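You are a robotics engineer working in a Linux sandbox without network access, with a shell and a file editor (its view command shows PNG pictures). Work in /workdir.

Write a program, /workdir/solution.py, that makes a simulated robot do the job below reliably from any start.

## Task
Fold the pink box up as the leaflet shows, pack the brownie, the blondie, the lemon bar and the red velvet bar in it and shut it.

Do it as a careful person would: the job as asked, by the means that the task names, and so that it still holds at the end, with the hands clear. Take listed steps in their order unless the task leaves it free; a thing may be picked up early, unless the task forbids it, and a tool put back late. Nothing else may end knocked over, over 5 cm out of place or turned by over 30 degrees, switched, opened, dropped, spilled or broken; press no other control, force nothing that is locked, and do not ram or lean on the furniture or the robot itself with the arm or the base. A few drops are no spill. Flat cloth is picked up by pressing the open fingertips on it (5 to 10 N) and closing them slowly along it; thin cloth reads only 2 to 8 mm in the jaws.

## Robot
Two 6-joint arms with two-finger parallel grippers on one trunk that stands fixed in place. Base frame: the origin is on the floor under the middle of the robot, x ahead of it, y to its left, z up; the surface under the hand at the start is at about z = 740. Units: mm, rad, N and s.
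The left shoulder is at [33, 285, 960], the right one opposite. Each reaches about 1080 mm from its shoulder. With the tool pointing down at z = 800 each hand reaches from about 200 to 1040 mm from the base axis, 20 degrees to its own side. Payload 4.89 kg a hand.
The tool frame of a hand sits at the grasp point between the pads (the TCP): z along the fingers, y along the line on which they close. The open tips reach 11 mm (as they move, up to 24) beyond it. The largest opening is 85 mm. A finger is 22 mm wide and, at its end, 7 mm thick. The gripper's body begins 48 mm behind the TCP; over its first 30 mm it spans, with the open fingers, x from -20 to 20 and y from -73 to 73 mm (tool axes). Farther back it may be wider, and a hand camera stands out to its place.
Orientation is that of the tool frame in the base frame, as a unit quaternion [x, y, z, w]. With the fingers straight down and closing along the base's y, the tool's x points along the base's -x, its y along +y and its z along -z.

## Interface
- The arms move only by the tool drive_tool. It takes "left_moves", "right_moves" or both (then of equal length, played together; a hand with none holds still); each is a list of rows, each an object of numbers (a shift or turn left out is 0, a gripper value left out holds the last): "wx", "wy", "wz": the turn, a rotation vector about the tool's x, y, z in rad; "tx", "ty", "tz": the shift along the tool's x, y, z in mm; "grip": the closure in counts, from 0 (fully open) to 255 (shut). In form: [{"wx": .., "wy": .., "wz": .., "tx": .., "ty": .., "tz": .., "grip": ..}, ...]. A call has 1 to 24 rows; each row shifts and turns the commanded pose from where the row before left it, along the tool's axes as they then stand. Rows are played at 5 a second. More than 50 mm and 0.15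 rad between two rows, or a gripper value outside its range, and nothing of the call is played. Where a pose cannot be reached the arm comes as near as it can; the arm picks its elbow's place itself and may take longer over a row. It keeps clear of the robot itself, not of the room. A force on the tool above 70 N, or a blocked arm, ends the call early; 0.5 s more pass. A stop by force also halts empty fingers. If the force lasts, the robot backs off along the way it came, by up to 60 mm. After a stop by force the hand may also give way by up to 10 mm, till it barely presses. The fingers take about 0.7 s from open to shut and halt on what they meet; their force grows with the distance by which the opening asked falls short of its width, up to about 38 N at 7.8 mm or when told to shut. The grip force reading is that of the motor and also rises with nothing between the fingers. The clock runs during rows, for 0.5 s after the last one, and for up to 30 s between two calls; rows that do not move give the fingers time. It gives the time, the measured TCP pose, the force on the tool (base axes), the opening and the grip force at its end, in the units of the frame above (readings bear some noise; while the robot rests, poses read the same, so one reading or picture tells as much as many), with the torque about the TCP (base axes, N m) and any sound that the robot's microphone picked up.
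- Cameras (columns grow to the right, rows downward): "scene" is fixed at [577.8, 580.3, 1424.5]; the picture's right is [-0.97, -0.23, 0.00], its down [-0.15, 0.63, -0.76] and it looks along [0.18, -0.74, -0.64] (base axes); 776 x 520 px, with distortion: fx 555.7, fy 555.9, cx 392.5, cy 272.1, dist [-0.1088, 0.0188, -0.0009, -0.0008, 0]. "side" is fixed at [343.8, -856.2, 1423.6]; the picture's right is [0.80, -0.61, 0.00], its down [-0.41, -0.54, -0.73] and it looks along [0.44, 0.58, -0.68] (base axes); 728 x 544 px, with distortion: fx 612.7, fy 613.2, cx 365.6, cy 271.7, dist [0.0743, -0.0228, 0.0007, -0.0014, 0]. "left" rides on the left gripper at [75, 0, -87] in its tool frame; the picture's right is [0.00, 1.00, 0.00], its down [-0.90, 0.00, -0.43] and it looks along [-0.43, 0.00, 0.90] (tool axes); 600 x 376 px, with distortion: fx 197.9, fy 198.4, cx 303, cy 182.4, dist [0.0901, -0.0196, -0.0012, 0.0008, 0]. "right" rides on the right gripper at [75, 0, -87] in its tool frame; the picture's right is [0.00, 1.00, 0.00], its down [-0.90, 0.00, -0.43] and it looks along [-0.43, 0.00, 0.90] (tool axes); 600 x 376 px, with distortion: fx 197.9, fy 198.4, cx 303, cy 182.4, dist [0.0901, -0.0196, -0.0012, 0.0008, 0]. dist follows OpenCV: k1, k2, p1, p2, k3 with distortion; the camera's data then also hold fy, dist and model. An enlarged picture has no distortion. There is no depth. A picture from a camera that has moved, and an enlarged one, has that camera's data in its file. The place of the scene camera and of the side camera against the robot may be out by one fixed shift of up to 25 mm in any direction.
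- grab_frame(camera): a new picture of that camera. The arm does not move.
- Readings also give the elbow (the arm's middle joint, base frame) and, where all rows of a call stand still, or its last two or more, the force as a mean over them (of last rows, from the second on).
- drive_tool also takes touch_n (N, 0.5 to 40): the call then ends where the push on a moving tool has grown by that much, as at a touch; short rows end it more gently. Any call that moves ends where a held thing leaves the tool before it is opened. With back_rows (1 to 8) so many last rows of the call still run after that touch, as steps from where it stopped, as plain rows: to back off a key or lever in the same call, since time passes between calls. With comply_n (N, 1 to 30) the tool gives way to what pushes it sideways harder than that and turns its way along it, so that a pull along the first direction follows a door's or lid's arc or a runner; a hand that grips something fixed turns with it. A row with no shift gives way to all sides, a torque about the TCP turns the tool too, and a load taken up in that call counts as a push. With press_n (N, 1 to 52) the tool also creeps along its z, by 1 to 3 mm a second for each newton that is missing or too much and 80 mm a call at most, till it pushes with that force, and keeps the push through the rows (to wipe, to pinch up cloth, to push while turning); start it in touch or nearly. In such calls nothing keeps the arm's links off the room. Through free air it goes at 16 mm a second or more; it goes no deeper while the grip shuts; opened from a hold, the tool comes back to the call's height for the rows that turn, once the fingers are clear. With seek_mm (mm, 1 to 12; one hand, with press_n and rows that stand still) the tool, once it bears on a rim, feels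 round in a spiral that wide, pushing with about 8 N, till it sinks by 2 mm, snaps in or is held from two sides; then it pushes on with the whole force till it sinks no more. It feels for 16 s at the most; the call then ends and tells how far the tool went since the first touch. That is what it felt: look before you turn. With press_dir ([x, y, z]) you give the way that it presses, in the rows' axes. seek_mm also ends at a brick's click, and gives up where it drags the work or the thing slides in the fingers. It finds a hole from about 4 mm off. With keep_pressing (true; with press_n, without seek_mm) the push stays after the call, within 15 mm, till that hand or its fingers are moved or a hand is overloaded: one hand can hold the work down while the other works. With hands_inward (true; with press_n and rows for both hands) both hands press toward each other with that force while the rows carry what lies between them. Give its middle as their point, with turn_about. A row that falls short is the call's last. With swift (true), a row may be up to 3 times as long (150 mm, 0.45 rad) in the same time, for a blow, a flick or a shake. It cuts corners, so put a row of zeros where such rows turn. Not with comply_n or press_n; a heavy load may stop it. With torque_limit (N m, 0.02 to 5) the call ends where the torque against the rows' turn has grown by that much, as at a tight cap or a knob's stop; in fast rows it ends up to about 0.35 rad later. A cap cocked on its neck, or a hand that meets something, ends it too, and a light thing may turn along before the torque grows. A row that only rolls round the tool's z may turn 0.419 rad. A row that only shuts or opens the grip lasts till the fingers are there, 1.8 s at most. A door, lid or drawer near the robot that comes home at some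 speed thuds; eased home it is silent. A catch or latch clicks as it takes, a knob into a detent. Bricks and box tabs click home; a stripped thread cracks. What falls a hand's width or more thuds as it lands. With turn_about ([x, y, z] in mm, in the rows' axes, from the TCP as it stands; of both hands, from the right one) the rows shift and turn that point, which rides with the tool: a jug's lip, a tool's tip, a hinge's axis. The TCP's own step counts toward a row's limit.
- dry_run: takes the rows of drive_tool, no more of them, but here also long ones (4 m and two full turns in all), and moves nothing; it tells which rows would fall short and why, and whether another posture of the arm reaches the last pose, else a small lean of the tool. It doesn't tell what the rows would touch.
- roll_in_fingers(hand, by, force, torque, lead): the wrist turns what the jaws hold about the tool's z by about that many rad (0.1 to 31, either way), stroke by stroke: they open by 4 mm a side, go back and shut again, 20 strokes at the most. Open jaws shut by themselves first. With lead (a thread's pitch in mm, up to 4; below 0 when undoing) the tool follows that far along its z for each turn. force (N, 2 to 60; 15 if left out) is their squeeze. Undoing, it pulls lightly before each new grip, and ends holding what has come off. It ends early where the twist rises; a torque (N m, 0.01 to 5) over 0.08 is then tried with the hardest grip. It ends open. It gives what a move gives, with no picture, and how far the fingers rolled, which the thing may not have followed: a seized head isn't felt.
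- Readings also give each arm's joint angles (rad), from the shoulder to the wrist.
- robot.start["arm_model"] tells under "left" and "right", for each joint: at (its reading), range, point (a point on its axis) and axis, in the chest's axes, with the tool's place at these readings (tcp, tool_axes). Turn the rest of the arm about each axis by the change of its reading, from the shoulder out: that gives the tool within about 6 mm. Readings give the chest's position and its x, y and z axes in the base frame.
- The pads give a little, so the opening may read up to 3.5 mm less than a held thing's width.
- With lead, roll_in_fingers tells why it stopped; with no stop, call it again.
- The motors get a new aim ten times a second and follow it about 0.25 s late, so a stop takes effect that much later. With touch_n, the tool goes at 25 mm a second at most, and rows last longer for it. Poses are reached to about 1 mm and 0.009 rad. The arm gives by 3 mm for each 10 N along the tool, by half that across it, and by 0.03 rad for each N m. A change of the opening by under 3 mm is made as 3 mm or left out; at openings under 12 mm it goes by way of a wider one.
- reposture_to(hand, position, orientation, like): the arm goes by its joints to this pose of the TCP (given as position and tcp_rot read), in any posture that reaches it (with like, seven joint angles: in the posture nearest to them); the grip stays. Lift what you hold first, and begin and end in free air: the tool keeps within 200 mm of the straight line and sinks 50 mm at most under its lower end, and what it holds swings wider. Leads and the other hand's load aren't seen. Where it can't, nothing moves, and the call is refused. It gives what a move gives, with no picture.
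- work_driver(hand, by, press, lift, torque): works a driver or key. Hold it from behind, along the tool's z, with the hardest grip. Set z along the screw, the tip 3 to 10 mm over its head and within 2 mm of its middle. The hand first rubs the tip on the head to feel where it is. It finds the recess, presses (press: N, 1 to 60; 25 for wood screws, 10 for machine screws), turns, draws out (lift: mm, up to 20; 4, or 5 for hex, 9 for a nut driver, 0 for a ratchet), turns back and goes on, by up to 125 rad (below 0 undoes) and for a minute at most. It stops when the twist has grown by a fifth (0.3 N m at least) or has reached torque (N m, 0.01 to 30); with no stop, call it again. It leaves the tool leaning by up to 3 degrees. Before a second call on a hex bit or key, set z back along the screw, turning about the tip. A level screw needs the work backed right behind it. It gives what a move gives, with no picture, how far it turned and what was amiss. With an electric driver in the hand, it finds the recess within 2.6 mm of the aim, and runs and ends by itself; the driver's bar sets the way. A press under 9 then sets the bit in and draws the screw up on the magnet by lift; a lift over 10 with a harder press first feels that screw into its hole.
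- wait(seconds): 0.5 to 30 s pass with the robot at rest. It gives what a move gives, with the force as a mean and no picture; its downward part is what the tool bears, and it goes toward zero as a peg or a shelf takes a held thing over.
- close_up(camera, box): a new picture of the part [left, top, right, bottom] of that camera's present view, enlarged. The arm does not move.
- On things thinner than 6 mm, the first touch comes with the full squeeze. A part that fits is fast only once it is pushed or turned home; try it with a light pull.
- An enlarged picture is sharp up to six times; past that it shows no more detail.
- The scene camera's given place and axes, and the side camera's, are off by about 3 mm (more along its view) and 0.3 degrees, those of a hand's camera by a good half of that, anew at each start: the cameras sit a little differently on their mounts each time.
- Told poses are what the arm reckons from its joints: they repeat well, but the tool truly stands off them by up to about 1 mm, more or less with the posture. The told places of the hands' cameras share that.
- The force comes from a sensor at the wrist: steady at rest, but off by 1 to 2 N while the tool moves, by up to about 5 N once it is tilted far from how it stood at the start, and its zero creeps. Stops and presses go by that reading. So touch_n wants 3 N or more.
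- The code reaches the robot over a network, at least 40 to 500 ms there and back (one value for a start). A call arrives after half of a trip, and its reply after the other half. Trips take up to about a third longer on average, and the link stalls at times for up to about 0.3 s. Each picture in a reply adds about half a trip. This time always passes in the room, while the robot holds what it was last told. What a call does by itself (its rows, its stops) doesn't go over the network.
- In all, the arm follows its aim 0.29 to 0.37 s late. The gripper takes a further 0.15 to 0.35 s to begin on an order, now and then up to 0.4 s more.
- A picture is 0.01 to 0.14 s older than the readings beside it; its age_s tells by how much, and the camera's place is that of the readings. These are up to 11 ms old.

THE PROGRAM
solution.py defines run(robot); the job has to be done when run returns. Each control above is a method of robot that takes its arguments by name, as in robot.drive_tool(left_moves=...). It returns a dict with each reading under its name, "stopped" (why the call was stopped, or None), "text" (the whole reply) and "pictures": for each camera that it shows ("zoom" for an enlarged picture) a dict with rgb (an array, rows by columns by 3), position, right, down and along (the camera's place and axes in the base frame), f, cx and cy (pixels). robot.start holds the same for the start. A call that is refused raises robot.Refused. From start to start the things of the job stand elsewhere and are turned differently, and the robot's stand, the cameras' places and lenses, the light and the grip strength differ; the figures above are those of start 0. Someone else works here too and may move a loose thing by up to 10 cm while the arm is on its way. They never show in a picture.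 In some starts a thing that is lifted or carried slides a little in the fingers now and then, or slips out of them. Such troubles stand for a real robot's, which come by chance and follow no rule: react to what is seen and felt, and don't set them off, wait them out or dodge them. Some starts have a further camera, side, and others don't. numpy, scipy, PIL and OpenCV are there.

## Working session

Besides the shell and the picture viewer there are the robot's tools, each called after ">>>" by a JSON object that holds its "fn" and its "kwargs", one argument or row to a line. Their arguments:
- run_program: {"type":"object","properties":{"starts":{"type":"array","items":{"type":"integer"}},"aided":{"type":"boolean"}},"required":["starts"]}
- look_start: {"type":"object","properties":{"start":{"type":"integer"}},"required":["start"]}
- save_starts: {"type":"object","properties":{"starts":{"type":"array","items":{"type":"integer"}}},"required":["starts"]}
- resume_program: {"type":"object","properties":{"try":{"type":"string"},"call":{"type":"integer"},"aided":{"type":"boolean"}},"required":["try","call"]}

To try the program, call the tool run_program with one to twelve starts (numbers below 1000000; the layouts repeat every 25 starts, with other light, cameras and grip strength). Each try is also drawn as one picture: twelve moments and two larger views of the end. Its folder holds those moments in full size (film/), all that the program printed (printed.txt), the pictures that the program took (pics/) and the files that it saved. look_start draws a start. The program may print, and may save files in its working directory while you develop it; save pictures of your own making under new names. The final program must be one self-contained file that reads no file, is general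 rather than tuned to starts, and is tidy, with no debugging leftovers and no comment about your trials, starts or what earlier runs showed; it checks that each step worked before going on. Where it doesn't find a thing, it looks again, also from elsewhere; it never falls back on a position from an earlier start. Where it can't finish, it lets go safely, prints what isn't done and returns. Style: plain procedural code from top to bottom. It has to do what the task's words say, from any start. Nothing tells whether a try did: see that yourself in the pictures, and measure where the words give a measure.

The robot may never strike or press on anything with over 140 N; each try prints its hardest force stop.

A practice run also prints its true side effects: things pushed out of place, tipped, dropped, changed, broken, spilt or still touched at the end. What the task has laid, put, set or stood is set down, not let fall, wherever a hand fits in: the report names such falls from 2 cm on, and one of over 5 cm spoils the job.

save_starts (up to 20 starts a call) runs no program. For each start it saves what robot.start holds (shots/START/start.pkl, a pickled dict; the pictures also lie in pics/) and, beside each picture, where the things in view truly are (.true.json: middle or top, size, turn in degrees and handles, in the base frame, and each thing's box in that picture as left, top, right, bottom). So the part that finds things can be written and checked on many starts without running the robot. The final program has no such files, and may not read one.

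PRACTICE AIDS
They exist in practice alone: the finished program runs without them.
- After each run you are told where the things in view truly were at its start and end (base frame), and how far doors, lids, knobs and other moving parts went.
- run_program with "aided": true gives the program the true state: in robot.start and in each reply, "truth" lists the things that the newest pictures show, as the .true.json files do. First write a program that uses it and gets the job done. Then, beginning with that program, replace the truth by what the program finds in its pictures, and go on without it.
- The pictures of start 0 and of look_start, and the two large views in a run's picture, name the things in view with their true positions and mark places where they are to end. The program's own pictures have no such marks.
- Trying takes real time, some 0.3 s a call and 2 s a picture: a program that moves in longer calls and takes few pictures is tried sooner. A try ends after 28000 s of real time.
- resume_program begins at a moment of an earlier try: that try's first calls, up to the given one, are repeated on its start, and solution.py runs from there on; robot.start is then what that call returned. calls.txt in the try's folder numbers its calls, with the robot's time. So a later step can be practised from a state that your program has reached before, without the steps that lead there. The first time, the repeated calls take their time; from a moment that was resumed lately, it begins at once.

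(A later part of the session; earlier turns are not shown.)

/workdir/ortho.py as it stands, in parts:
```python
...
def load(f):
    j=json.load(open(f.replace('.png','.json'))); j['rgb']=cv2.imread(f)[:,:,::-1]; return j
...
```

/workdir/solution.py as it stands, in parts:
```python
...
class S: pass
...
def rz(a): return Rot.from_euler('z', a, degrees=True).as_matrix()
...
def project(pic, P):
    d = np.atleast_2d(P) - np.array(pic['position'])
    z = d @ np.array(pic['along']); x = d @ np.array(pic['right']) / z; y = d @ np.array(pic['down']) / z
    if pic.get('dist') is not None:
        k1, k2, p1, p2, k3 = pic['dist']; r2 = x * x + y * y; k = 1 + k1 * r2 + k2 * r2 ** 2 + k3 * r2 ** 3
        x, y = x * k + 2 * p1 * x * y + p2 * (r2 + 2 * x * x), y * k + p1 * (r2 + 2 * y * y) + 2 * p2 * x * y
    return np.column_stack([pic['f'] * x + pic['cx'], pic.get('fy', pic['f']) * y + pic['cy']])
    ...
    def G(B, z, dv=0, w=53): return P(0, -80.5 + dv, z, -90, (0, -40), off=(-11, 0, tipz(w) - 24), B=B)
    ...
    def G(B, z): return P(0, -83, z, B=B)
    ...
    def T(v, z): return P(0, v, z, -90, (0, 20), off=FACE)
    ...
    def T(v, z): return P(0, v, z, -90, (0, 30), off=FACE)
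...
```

View /workdir/pics/m.png

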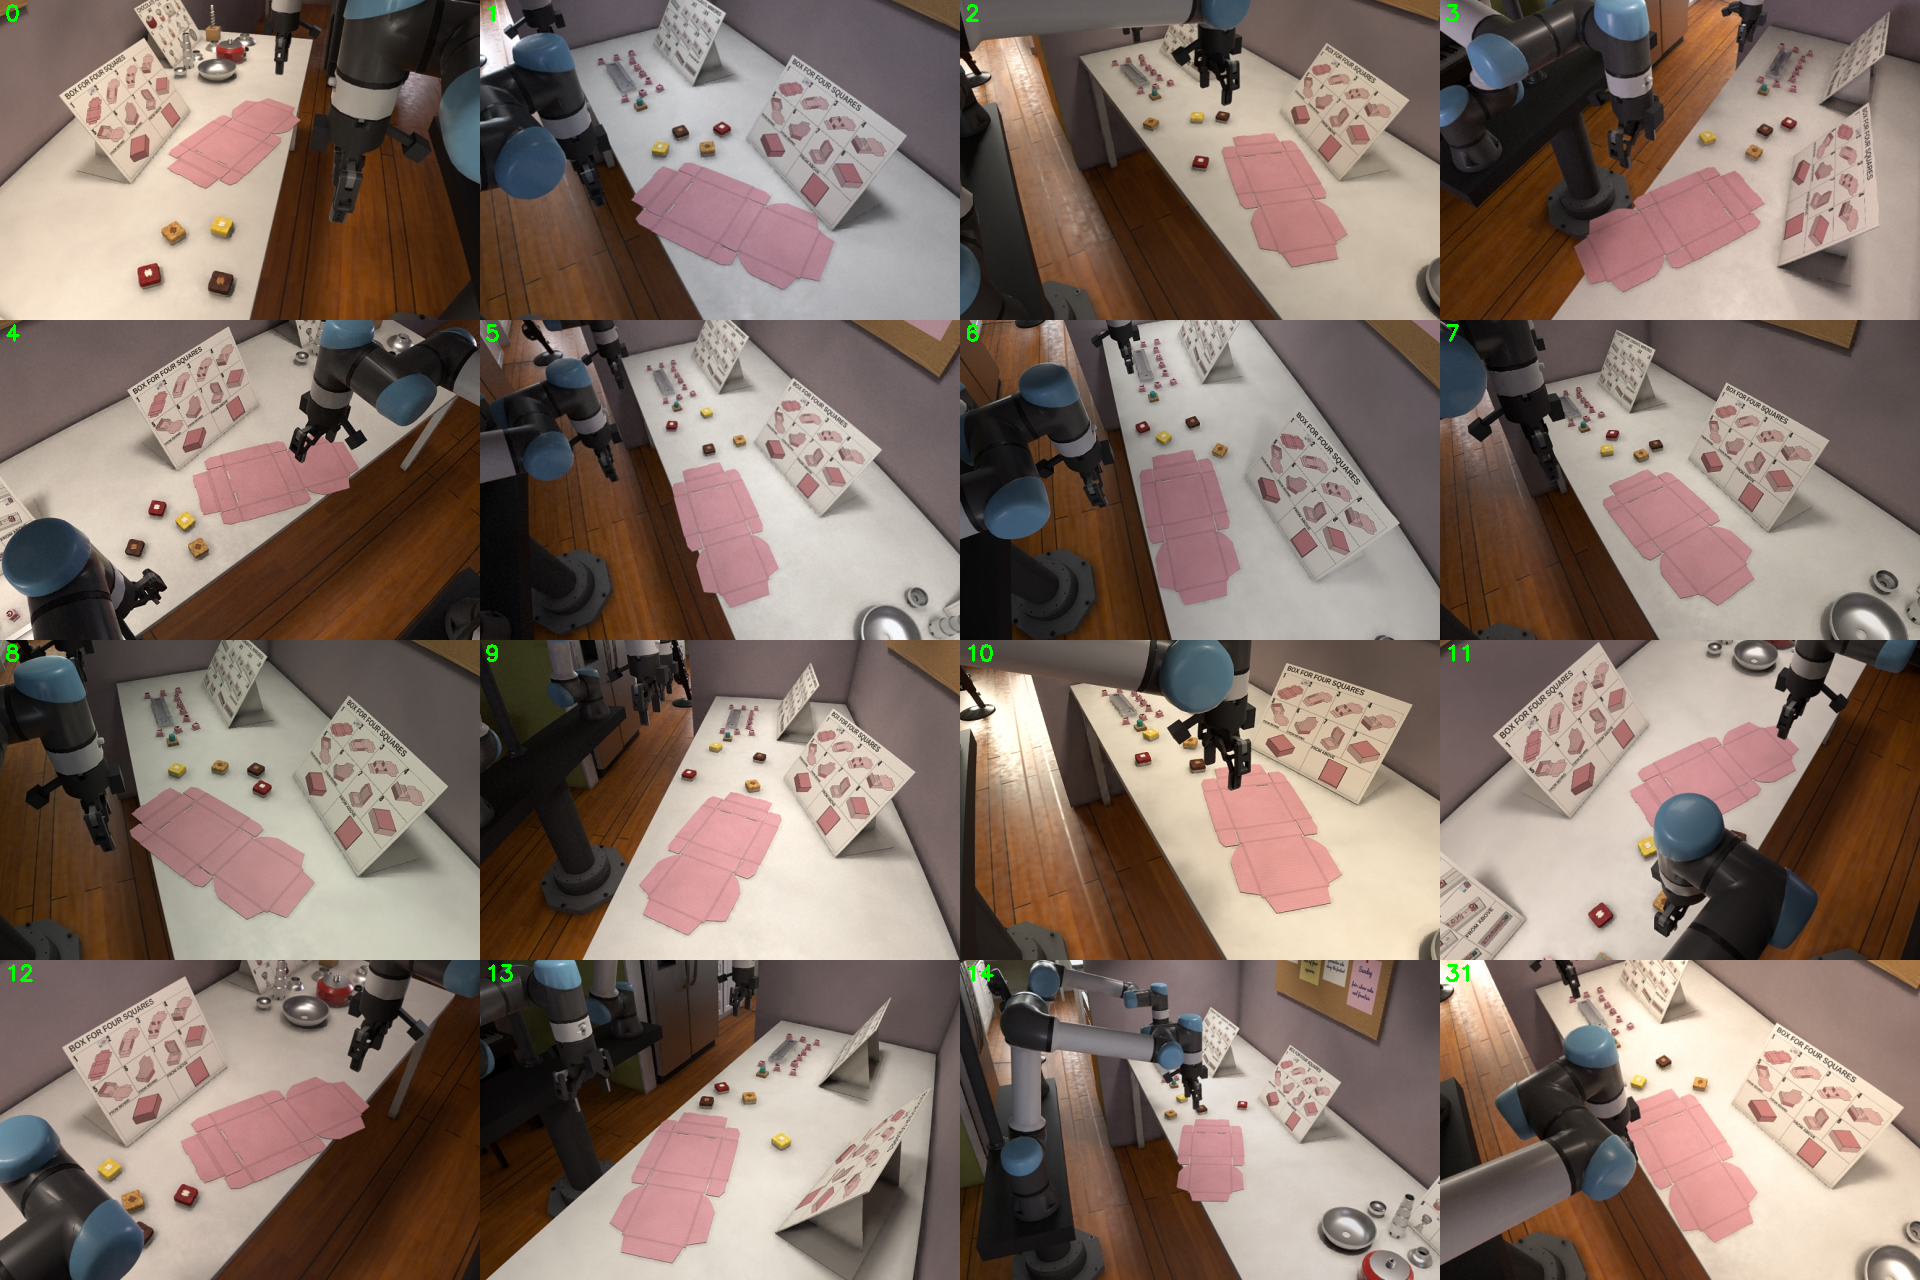

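```bash
cd /workdir && python3 -c "
import cv2,numpy as np,os,json,glob,pickle
ims=[cv2.imread(f'shots/{s}/pics/000_{h}.png') for s,h in ((0,'right'),(10,'left'),(8,'right'),(4,'left'))]
cv2.imwrite('pics/m.png',np.vstack([np.hstack(ims[i:i+2]) for i in range(0,4,2)]))
for s in list(range(15)):
    d=pickle.load(open(f'shots/{s}/start.pkl','rb')); T={}
    for f in glob.glob(f'shots/{s}/pics/*.true.json'):
        for t in json.load(open(f))['things']: T[t['name']]=t
    b=T['pink box']
    print(s,[round(v) for v in d['left_position']],[round(v) for v in d['right_position']],d['chest position'],b['centre'],b['yaw'],b['size'],[(int(T[n]['centre'][0]),int(T[n]['centre'][1])) for n in ('brownie','blondie','lemon bar','red velvet bar') if n in T])
print(d.keys()); print({k:v for k,v in d['pictures']['left'].items() if k!='rgb'})
print([ (n,t.get('centre'),t.get('size')) for n,t in T.items() if 'pink box' not in n])
"; cat runs/025_start181/solution.py | sed -n '/^def main/,$p';  cat runs/026_start181/solution.py | sed -n '/^def main/,$p'; tail -12 runs/025_start181/real.txt | cut -c1-250
```

```text
0 [528, 190, 1054] [688, -346, 1012] [-0.0, -0.1, 960.0] [839.0, -284.0, 741.0] 158.0 [163.0, 173.0, 3.0] [(717, 206), (865, 101), (757, 56), (872, 226)]
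1 [569, 327, 1040] [539, -153, 994] [0.1, 0.1, 960.0] [787.0, -133.0, 741.0] -148.0 [163.0, 173.0, 3.0] [(860, 176), (899, 62), (771, 133), (986, 122)]
2 [628, 186, 1075] [652, -266, 1080] [-0.1, 0.0, 960.0] [870.0, -260.0, 741.0] 160.0 [163.0, 173.0, 3.0] [(898, 61), (649, 154), (815, 106), (693, -129)]
3 [678, 294, 984] [682, -391, 1078] [0.2, -0.2, 960.0] [758.0, -264.0, 741.0] 146.0 [163.0, 173.0, 3.0] [(831, 154), (832, 33), (664, 27), (897, 231)]
4 [530, 184, 1076] [595, -306, 1079] [-0.0, 0.0, 959.9] [773.0, -297.0, 741.0] 159.0 [163.0, 173.0, 3.0] [(798, 129), (687, -16), (781, -33), (870, 11)]
5 [633, 228, 1025] [537, -162, 1013] [0.1, -0.0, 960.0] [807.0, -234.0, 741.0] 174.0 [163.0, 173.0, 3.0] [(885, 22), (1021, 19), (961, 244), (789, 222)]
6 [677, 365, 990] [537, -161, 1061] [0.0, -0.1, 960.0] [737.0, -62.0, 741.0] 175.0 [163.0, 173.0, 3.0] [(864, 246), (919, 82), (739, 204), (673, 279)]
7 [605, 344, 1041] [518, -213, 1077] [-0.0, -0.1, 960.0] [785.0, -143.0, 741.0] -177.0 [163.0, 173.0, 3.0] [(940, 156), (863, 128), (767, 227), (828, 319)]
8 [570, 216, 1067] [588, -282, 1008] [-0.1, 0.0, 960.1] [775.0, -105.0, 741.0] -149.0 [163.0, 173.0, 3.0] [(1023, 76), (917, 130), (780, 163), (1007, -16)]
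9 [530, 183, 994] [625, -226, 1076] [0.0, 0.1, 960.1] [836.0, -280.0, 741.0] 164.0 [163.0, 173.0, 3.0] [(906, 171), (892, -40), (712, 236), (652, -3)]
10 [628, 313, 999] [690, -368, 996] [-0.1, 0.2, 959.9] [884.0, -235.0, 741.0] 164.0 [163.0, 173.0, 3.0] [(820, -2), (863, 138), (761, 258), (681, 114)]
11 [630, 233, 1001] [653, -243, 1028] [-0.0, 0.1, 960.0] [842.0, -167.0, 741.0] 155.0 [163.0, 173.0, 3.0] [(651, -47), (712, 197), (834, 97), (822, 308)]
12 [678, 256, 987] [558, -365, 1065] [0.1, -0.0, 960.2] [759.0, -274.0, 741.0] 157.0 [163.0, 173.0, 3.0] [(775, 131), (853, 85), (969, 61), (767, -7)]
13 [670, 401, 1009] [616, -257, 1000] [0.0, 0.0, 960.0] [753.0, -85.0, 741.0] -162.0 [163.0, 173.0, 3.0] [(667, 153), (785, 251), (973, 86), (667, 261)]
14 [682, 277, 992] [629, -320, 1028] [0.1, 0.0, 960.0] [747.0, -214.0, 741.0] 158.0 [163.0, 173.0, 3.0] [(797, 48), (650, 52), (744, 184), (993, 20)]
dict_keys(['stopped', 'text', 'time', 'left_position', 'left_tcp_rot', 'left_ft_force', 'left_ft_torque', 'left_width', 'left_grip_force', 'left_joint angles', 'left_elbow', 'right_position', 'right_tcp_rot', 'right_ft_force', 'right_ft_torque', 'right_width', 'right_grip_force', 'right_joint angles', 'right_elbow', 'chest position', 'chest axes', 'pictures', 'arm_model'])
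{'position': array([ 606.9,  277.2, 1079.6]), 'right': array([ 4.e-04,  1.e+00, -1.e-03]), 'down': array([ 0.9029, -0.    ,  0.4297]), 'along': array([ 0.4297, -0.0011, -0.9029]), 'f': 197.9, 'cx': 303.0, 'cy': 182.4, 'fy': 198.4, 'dist': array([ 0.0901, -0.0196, -0.0012,  0.0008,  0.    ]), 'model': 'radial', 'age_s': 0.045}
[('brownie', [797.0, 48.0, 753.0], [46.0, 46.0, 26.0]), ('blondie', [650.0, 52.0, 753.0], [46.0, 46.0, 26.0]), ('lemon bar', [744.0, 184.0, 753.0], [46.0, 46.0, 26.0]), ('red velvet bar', [993.0, 20.0, 753.0], [46.0, 46.0, 26.0]), ('teal stop peg', [750.0, 345.0, 761.0], [22.0, 22.0, 30.0]), ('peg block', [750.0, 345.0, 747.0], [40.0, 40.0, 14.0]), ('letter t tile', [715.0, 415.0, 752.0], [22.0, 32.0, 24.0]), ('letter a tile', [785.0, 415.0, 752.0], [22.0, 32.0, 24.0]), ('letter y tile', [855.0, 415.0, 752.0], [22.0, 32.0, 24.0])]
def main(robot):
    k = dict(at=(0, -70, 30), half=70, cam='right')
    def A(z, v=-81, lean=0): return P(0, v, z, 0, (0, lean))
    def sn(t): snap(f"{t} w{S.r['left_width']} f{S.r['left_grip_force']} {btip('left')}", **k)
    go(left=A(6, -76), step=5); sn('low')
    go(left=A(7, -80), grip={'left': 255}, hold=5); sn('shut')
    go(left=A(12, -81), step=1.5); sn('up')
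    go(left=A(6, -82), step=1.5); sn('down')
    go(left=A(8, -82, 8), turn=3); sn('tilt out')
    go(left=A(8, -82, -4), turn=3); sn('tilt in')
    go(left=A(8, -82, 0), turn=3); sn('straight')
    go(grip={'left': cnt(30)}, hold=3); sn('open')
def main(robot):
    S.B = boxframe()
    go(left=up(S.q['left'], 70), fix=True)
    go(grip={'left': 255}, hold=2)
    go(left=P(0, -83, 60)); go(left=P(0, -83, 45), step=3, touch_n=15); snap(f"top {btip('left')}")
    go(left=P(0, -83, 80), grip={'left': cnt(30)}, fix=True); unbear('right', 100); snap('tray')
    go(right=P(150, 200, 100, 0))
    drag(np.array([680, -92, 180.]))
    wings(); flap(115)
91 drive_tool 4.7 151.7 []
92 close_up 1.0 None ['3.20 times; it has an f, cx and cy of its own']
93 drive_tool 4.0 153.4 []
94 close_up 1.4 None ['3.20 times; it has an f, cx and cy of its own']
95 drive_tool 3.5 154.8 []
96 close_up 1.0 None ['3.20 times; it has an f, cx and cy of its own']
97 drive_tool 6.1 157.0 ['heard: click, click']
98 close_up 1.0 None ['3.18 times; it has an f, cx and cy of its own']
99 drive_tool 2.7 158.2 []
100 close_up 1.0 None ['3.20 times; it has an f, cx and cy of its own']
101 drive_tool 4.5 160.6 []
102 close_up 1.0 None ['3.20 times; it has an f, cx and cy of its own']
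```

View /workdir/pics/m.png

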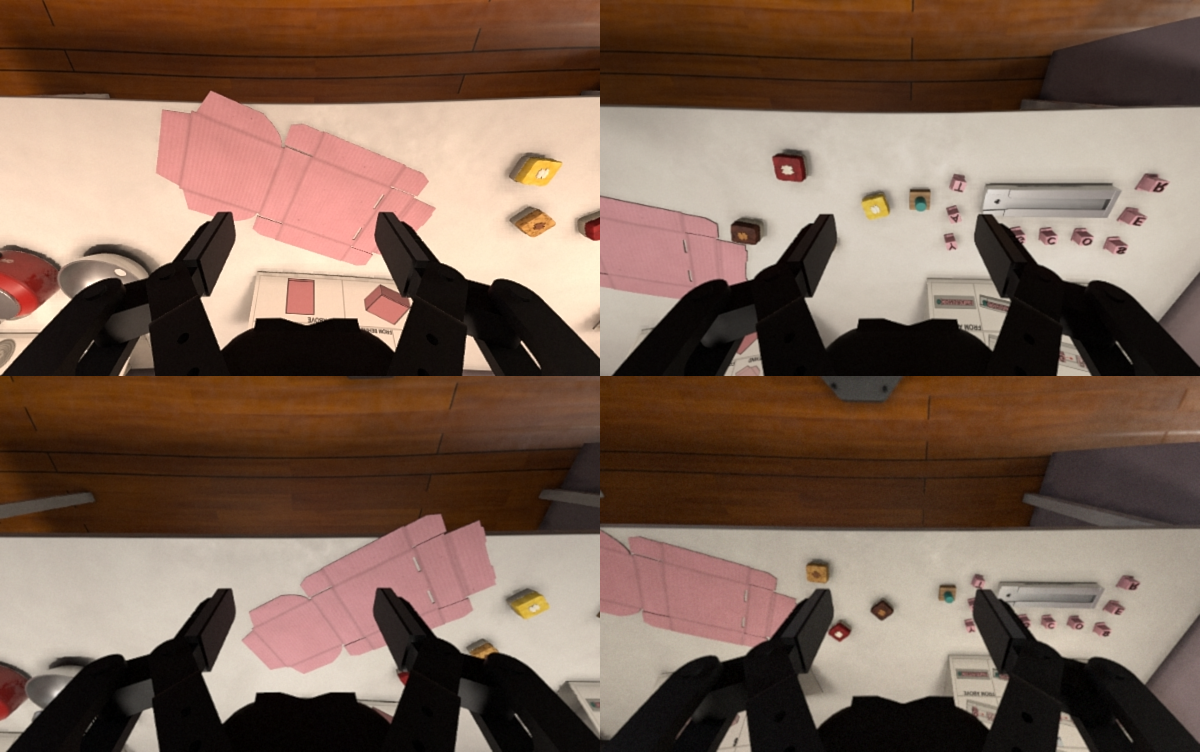

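```bash
cd /workdir
cat > dev/col.py <<'E'
import numpy as np, cv2, json, glob, pickle, sys
sys.path.insert(0,'/workdir/dev'); from lib import project, rz
def colours(rgb):
    image = cv2.GaussianBlur(rgb.astype(np.float32), (0, 0), 0.7) + 4
    low = image.min(axis=2)
    white = np.median(image[low >= np.percentile(low, 93)], axis=0)
    r, g, b = np.moveaxis(image / white, 2, 0)
    return np.log(r / g), np.log(b / g), g, white
np.set_printoptions(precision=2,suppress=True,linewidth=200)
R={}
for s in list(range(15))+[31,56,81,106,131,156,181]:
    d=pickle.load(open(f'/workdir/shots/{s}/start.pkl','rb'))
    for h in ('left','right'):
        pic=d['pictures'][h]; a,b,g,w=colours(pic['rgb']); T={t['name']:t for t in json.load(open(f'/workdir/shots/{s}/pics/000_{h}.true.json'))['things']}
        def samp(n,P):
            q=project(pic,P).round().astype(int); k=(q[:,0]>0)&(q[:,0]<599)&(q[:,1]>0)&(q[:,1]<205)
            if k.mean()>.7: q=q[k]; X=np.stack([a[q[:,1],q[:,0]],b[q[:,1],q[:,0]],g[q[:,1],q[:,0]]],1); R.setdefault(n,[]).append([*np.median(X,0),*X.std(0)])
        for n,t in T.items():
            if n=='pink box': G=np.array([(u,v,2) for u in range(-70,71,5) for v in range(-60,61,5)])
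            elif n in('brownie','blondie','lemon bar','red velvet bar'): G=np.array([(u,v,12) for u in range(-17,18,2) for v in range(-17,18,2) if max(abs(u),abs(v))>12])
            else: continue
            samp(n,G@rz(t['yaw']).T+t['centre'])
        x,y,z=pic['position']
        samp('floor',np.array([(u,y+v,740) for u in range(480,560,5) for v in range(-200,200,10)]))
        R.setdefault('white',[]).append([*w,0,0,0])
for n,v in R.items():
    v=np.array(v); print(f'{n:15s}',len(v),'min',v[:,:3].min(0),'med',np.median(v[:,:3],0),'max',v[:,:3].max(0),'sd',np.median(v[:,3:],0))
E
python3 dev/col.py; python3 -c "
import cv2,numpy as np,glob
fs=sorted(glob.glob('/workdir/runs/030_start181/pics/*zoom.png')); print([f[-12:-9] for f in fs])
im=cv2.imread('/workdir/shots/10/pics/000_left.png'); a=cv2.resize(im[130:260,100:350],None,fx=4,fy=4,interpolation=cv2.INTER_CUBIC)
im=cv2.imread('/workdir/shots/0/pics/000_right.png'); b=cv2.resize(im[130:260,350:600],None,fx=4,fy=4,interpolation=cv2.INTER_CUBIC)
cv2.imwrite('/workdir/pics/m.png',np.vstack([a,b]))"
```

```text
floor           37 min [ 0.43 -0.82  0.18] med [ 0.5  -0.54  0.21] max [ 0.6  -0.35  0.29] sd [0.04 0.14 0.03]
white           44 min [168.01 158.92 143.18] med [218.6  211.86 200.36] max [258.84 258.84 258.66] sd [0. 0. 0.]
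lemon bar       16 min [ 0.05 -0.87  0.78] med [ 0.12 -0.76  0.87] max [ 0.15 -0.17  0.94] sd [0.02 0.1  0.02]
blondie         10 min [ 0.22 -0.53  0.56] med [ 0.25 -0.47  0.62] max [ 0.27 -0.36  0.69] sd [0.03 0.07 0.05]
red velvet bar  18 min [ 0.72 -0.04  0.19] med [0.86 0.03 0.23] max [0.96 0.05 0.27] sd [0.12 0.02 0.04]
pink box        11 min [0.28 0.04 0.56] med [0.3  0.08 0.68] max [0.35 0.09 0.71] sd [0.01 0.   0.02]
brownie         6 min [ 0.27 -0.11  0.25] med [ 0.36 -0.1   0.26] max [ 0.37 -0.07  0.35] sd [0.06 0.05 0.06]
['193', '203', '205', '208', '210', '220', '223', '227', '232', '234', '236', '239', '248', '257', '265', '274', '278', '281', '283', '285', '287', '289', '292', '295', '298']
```

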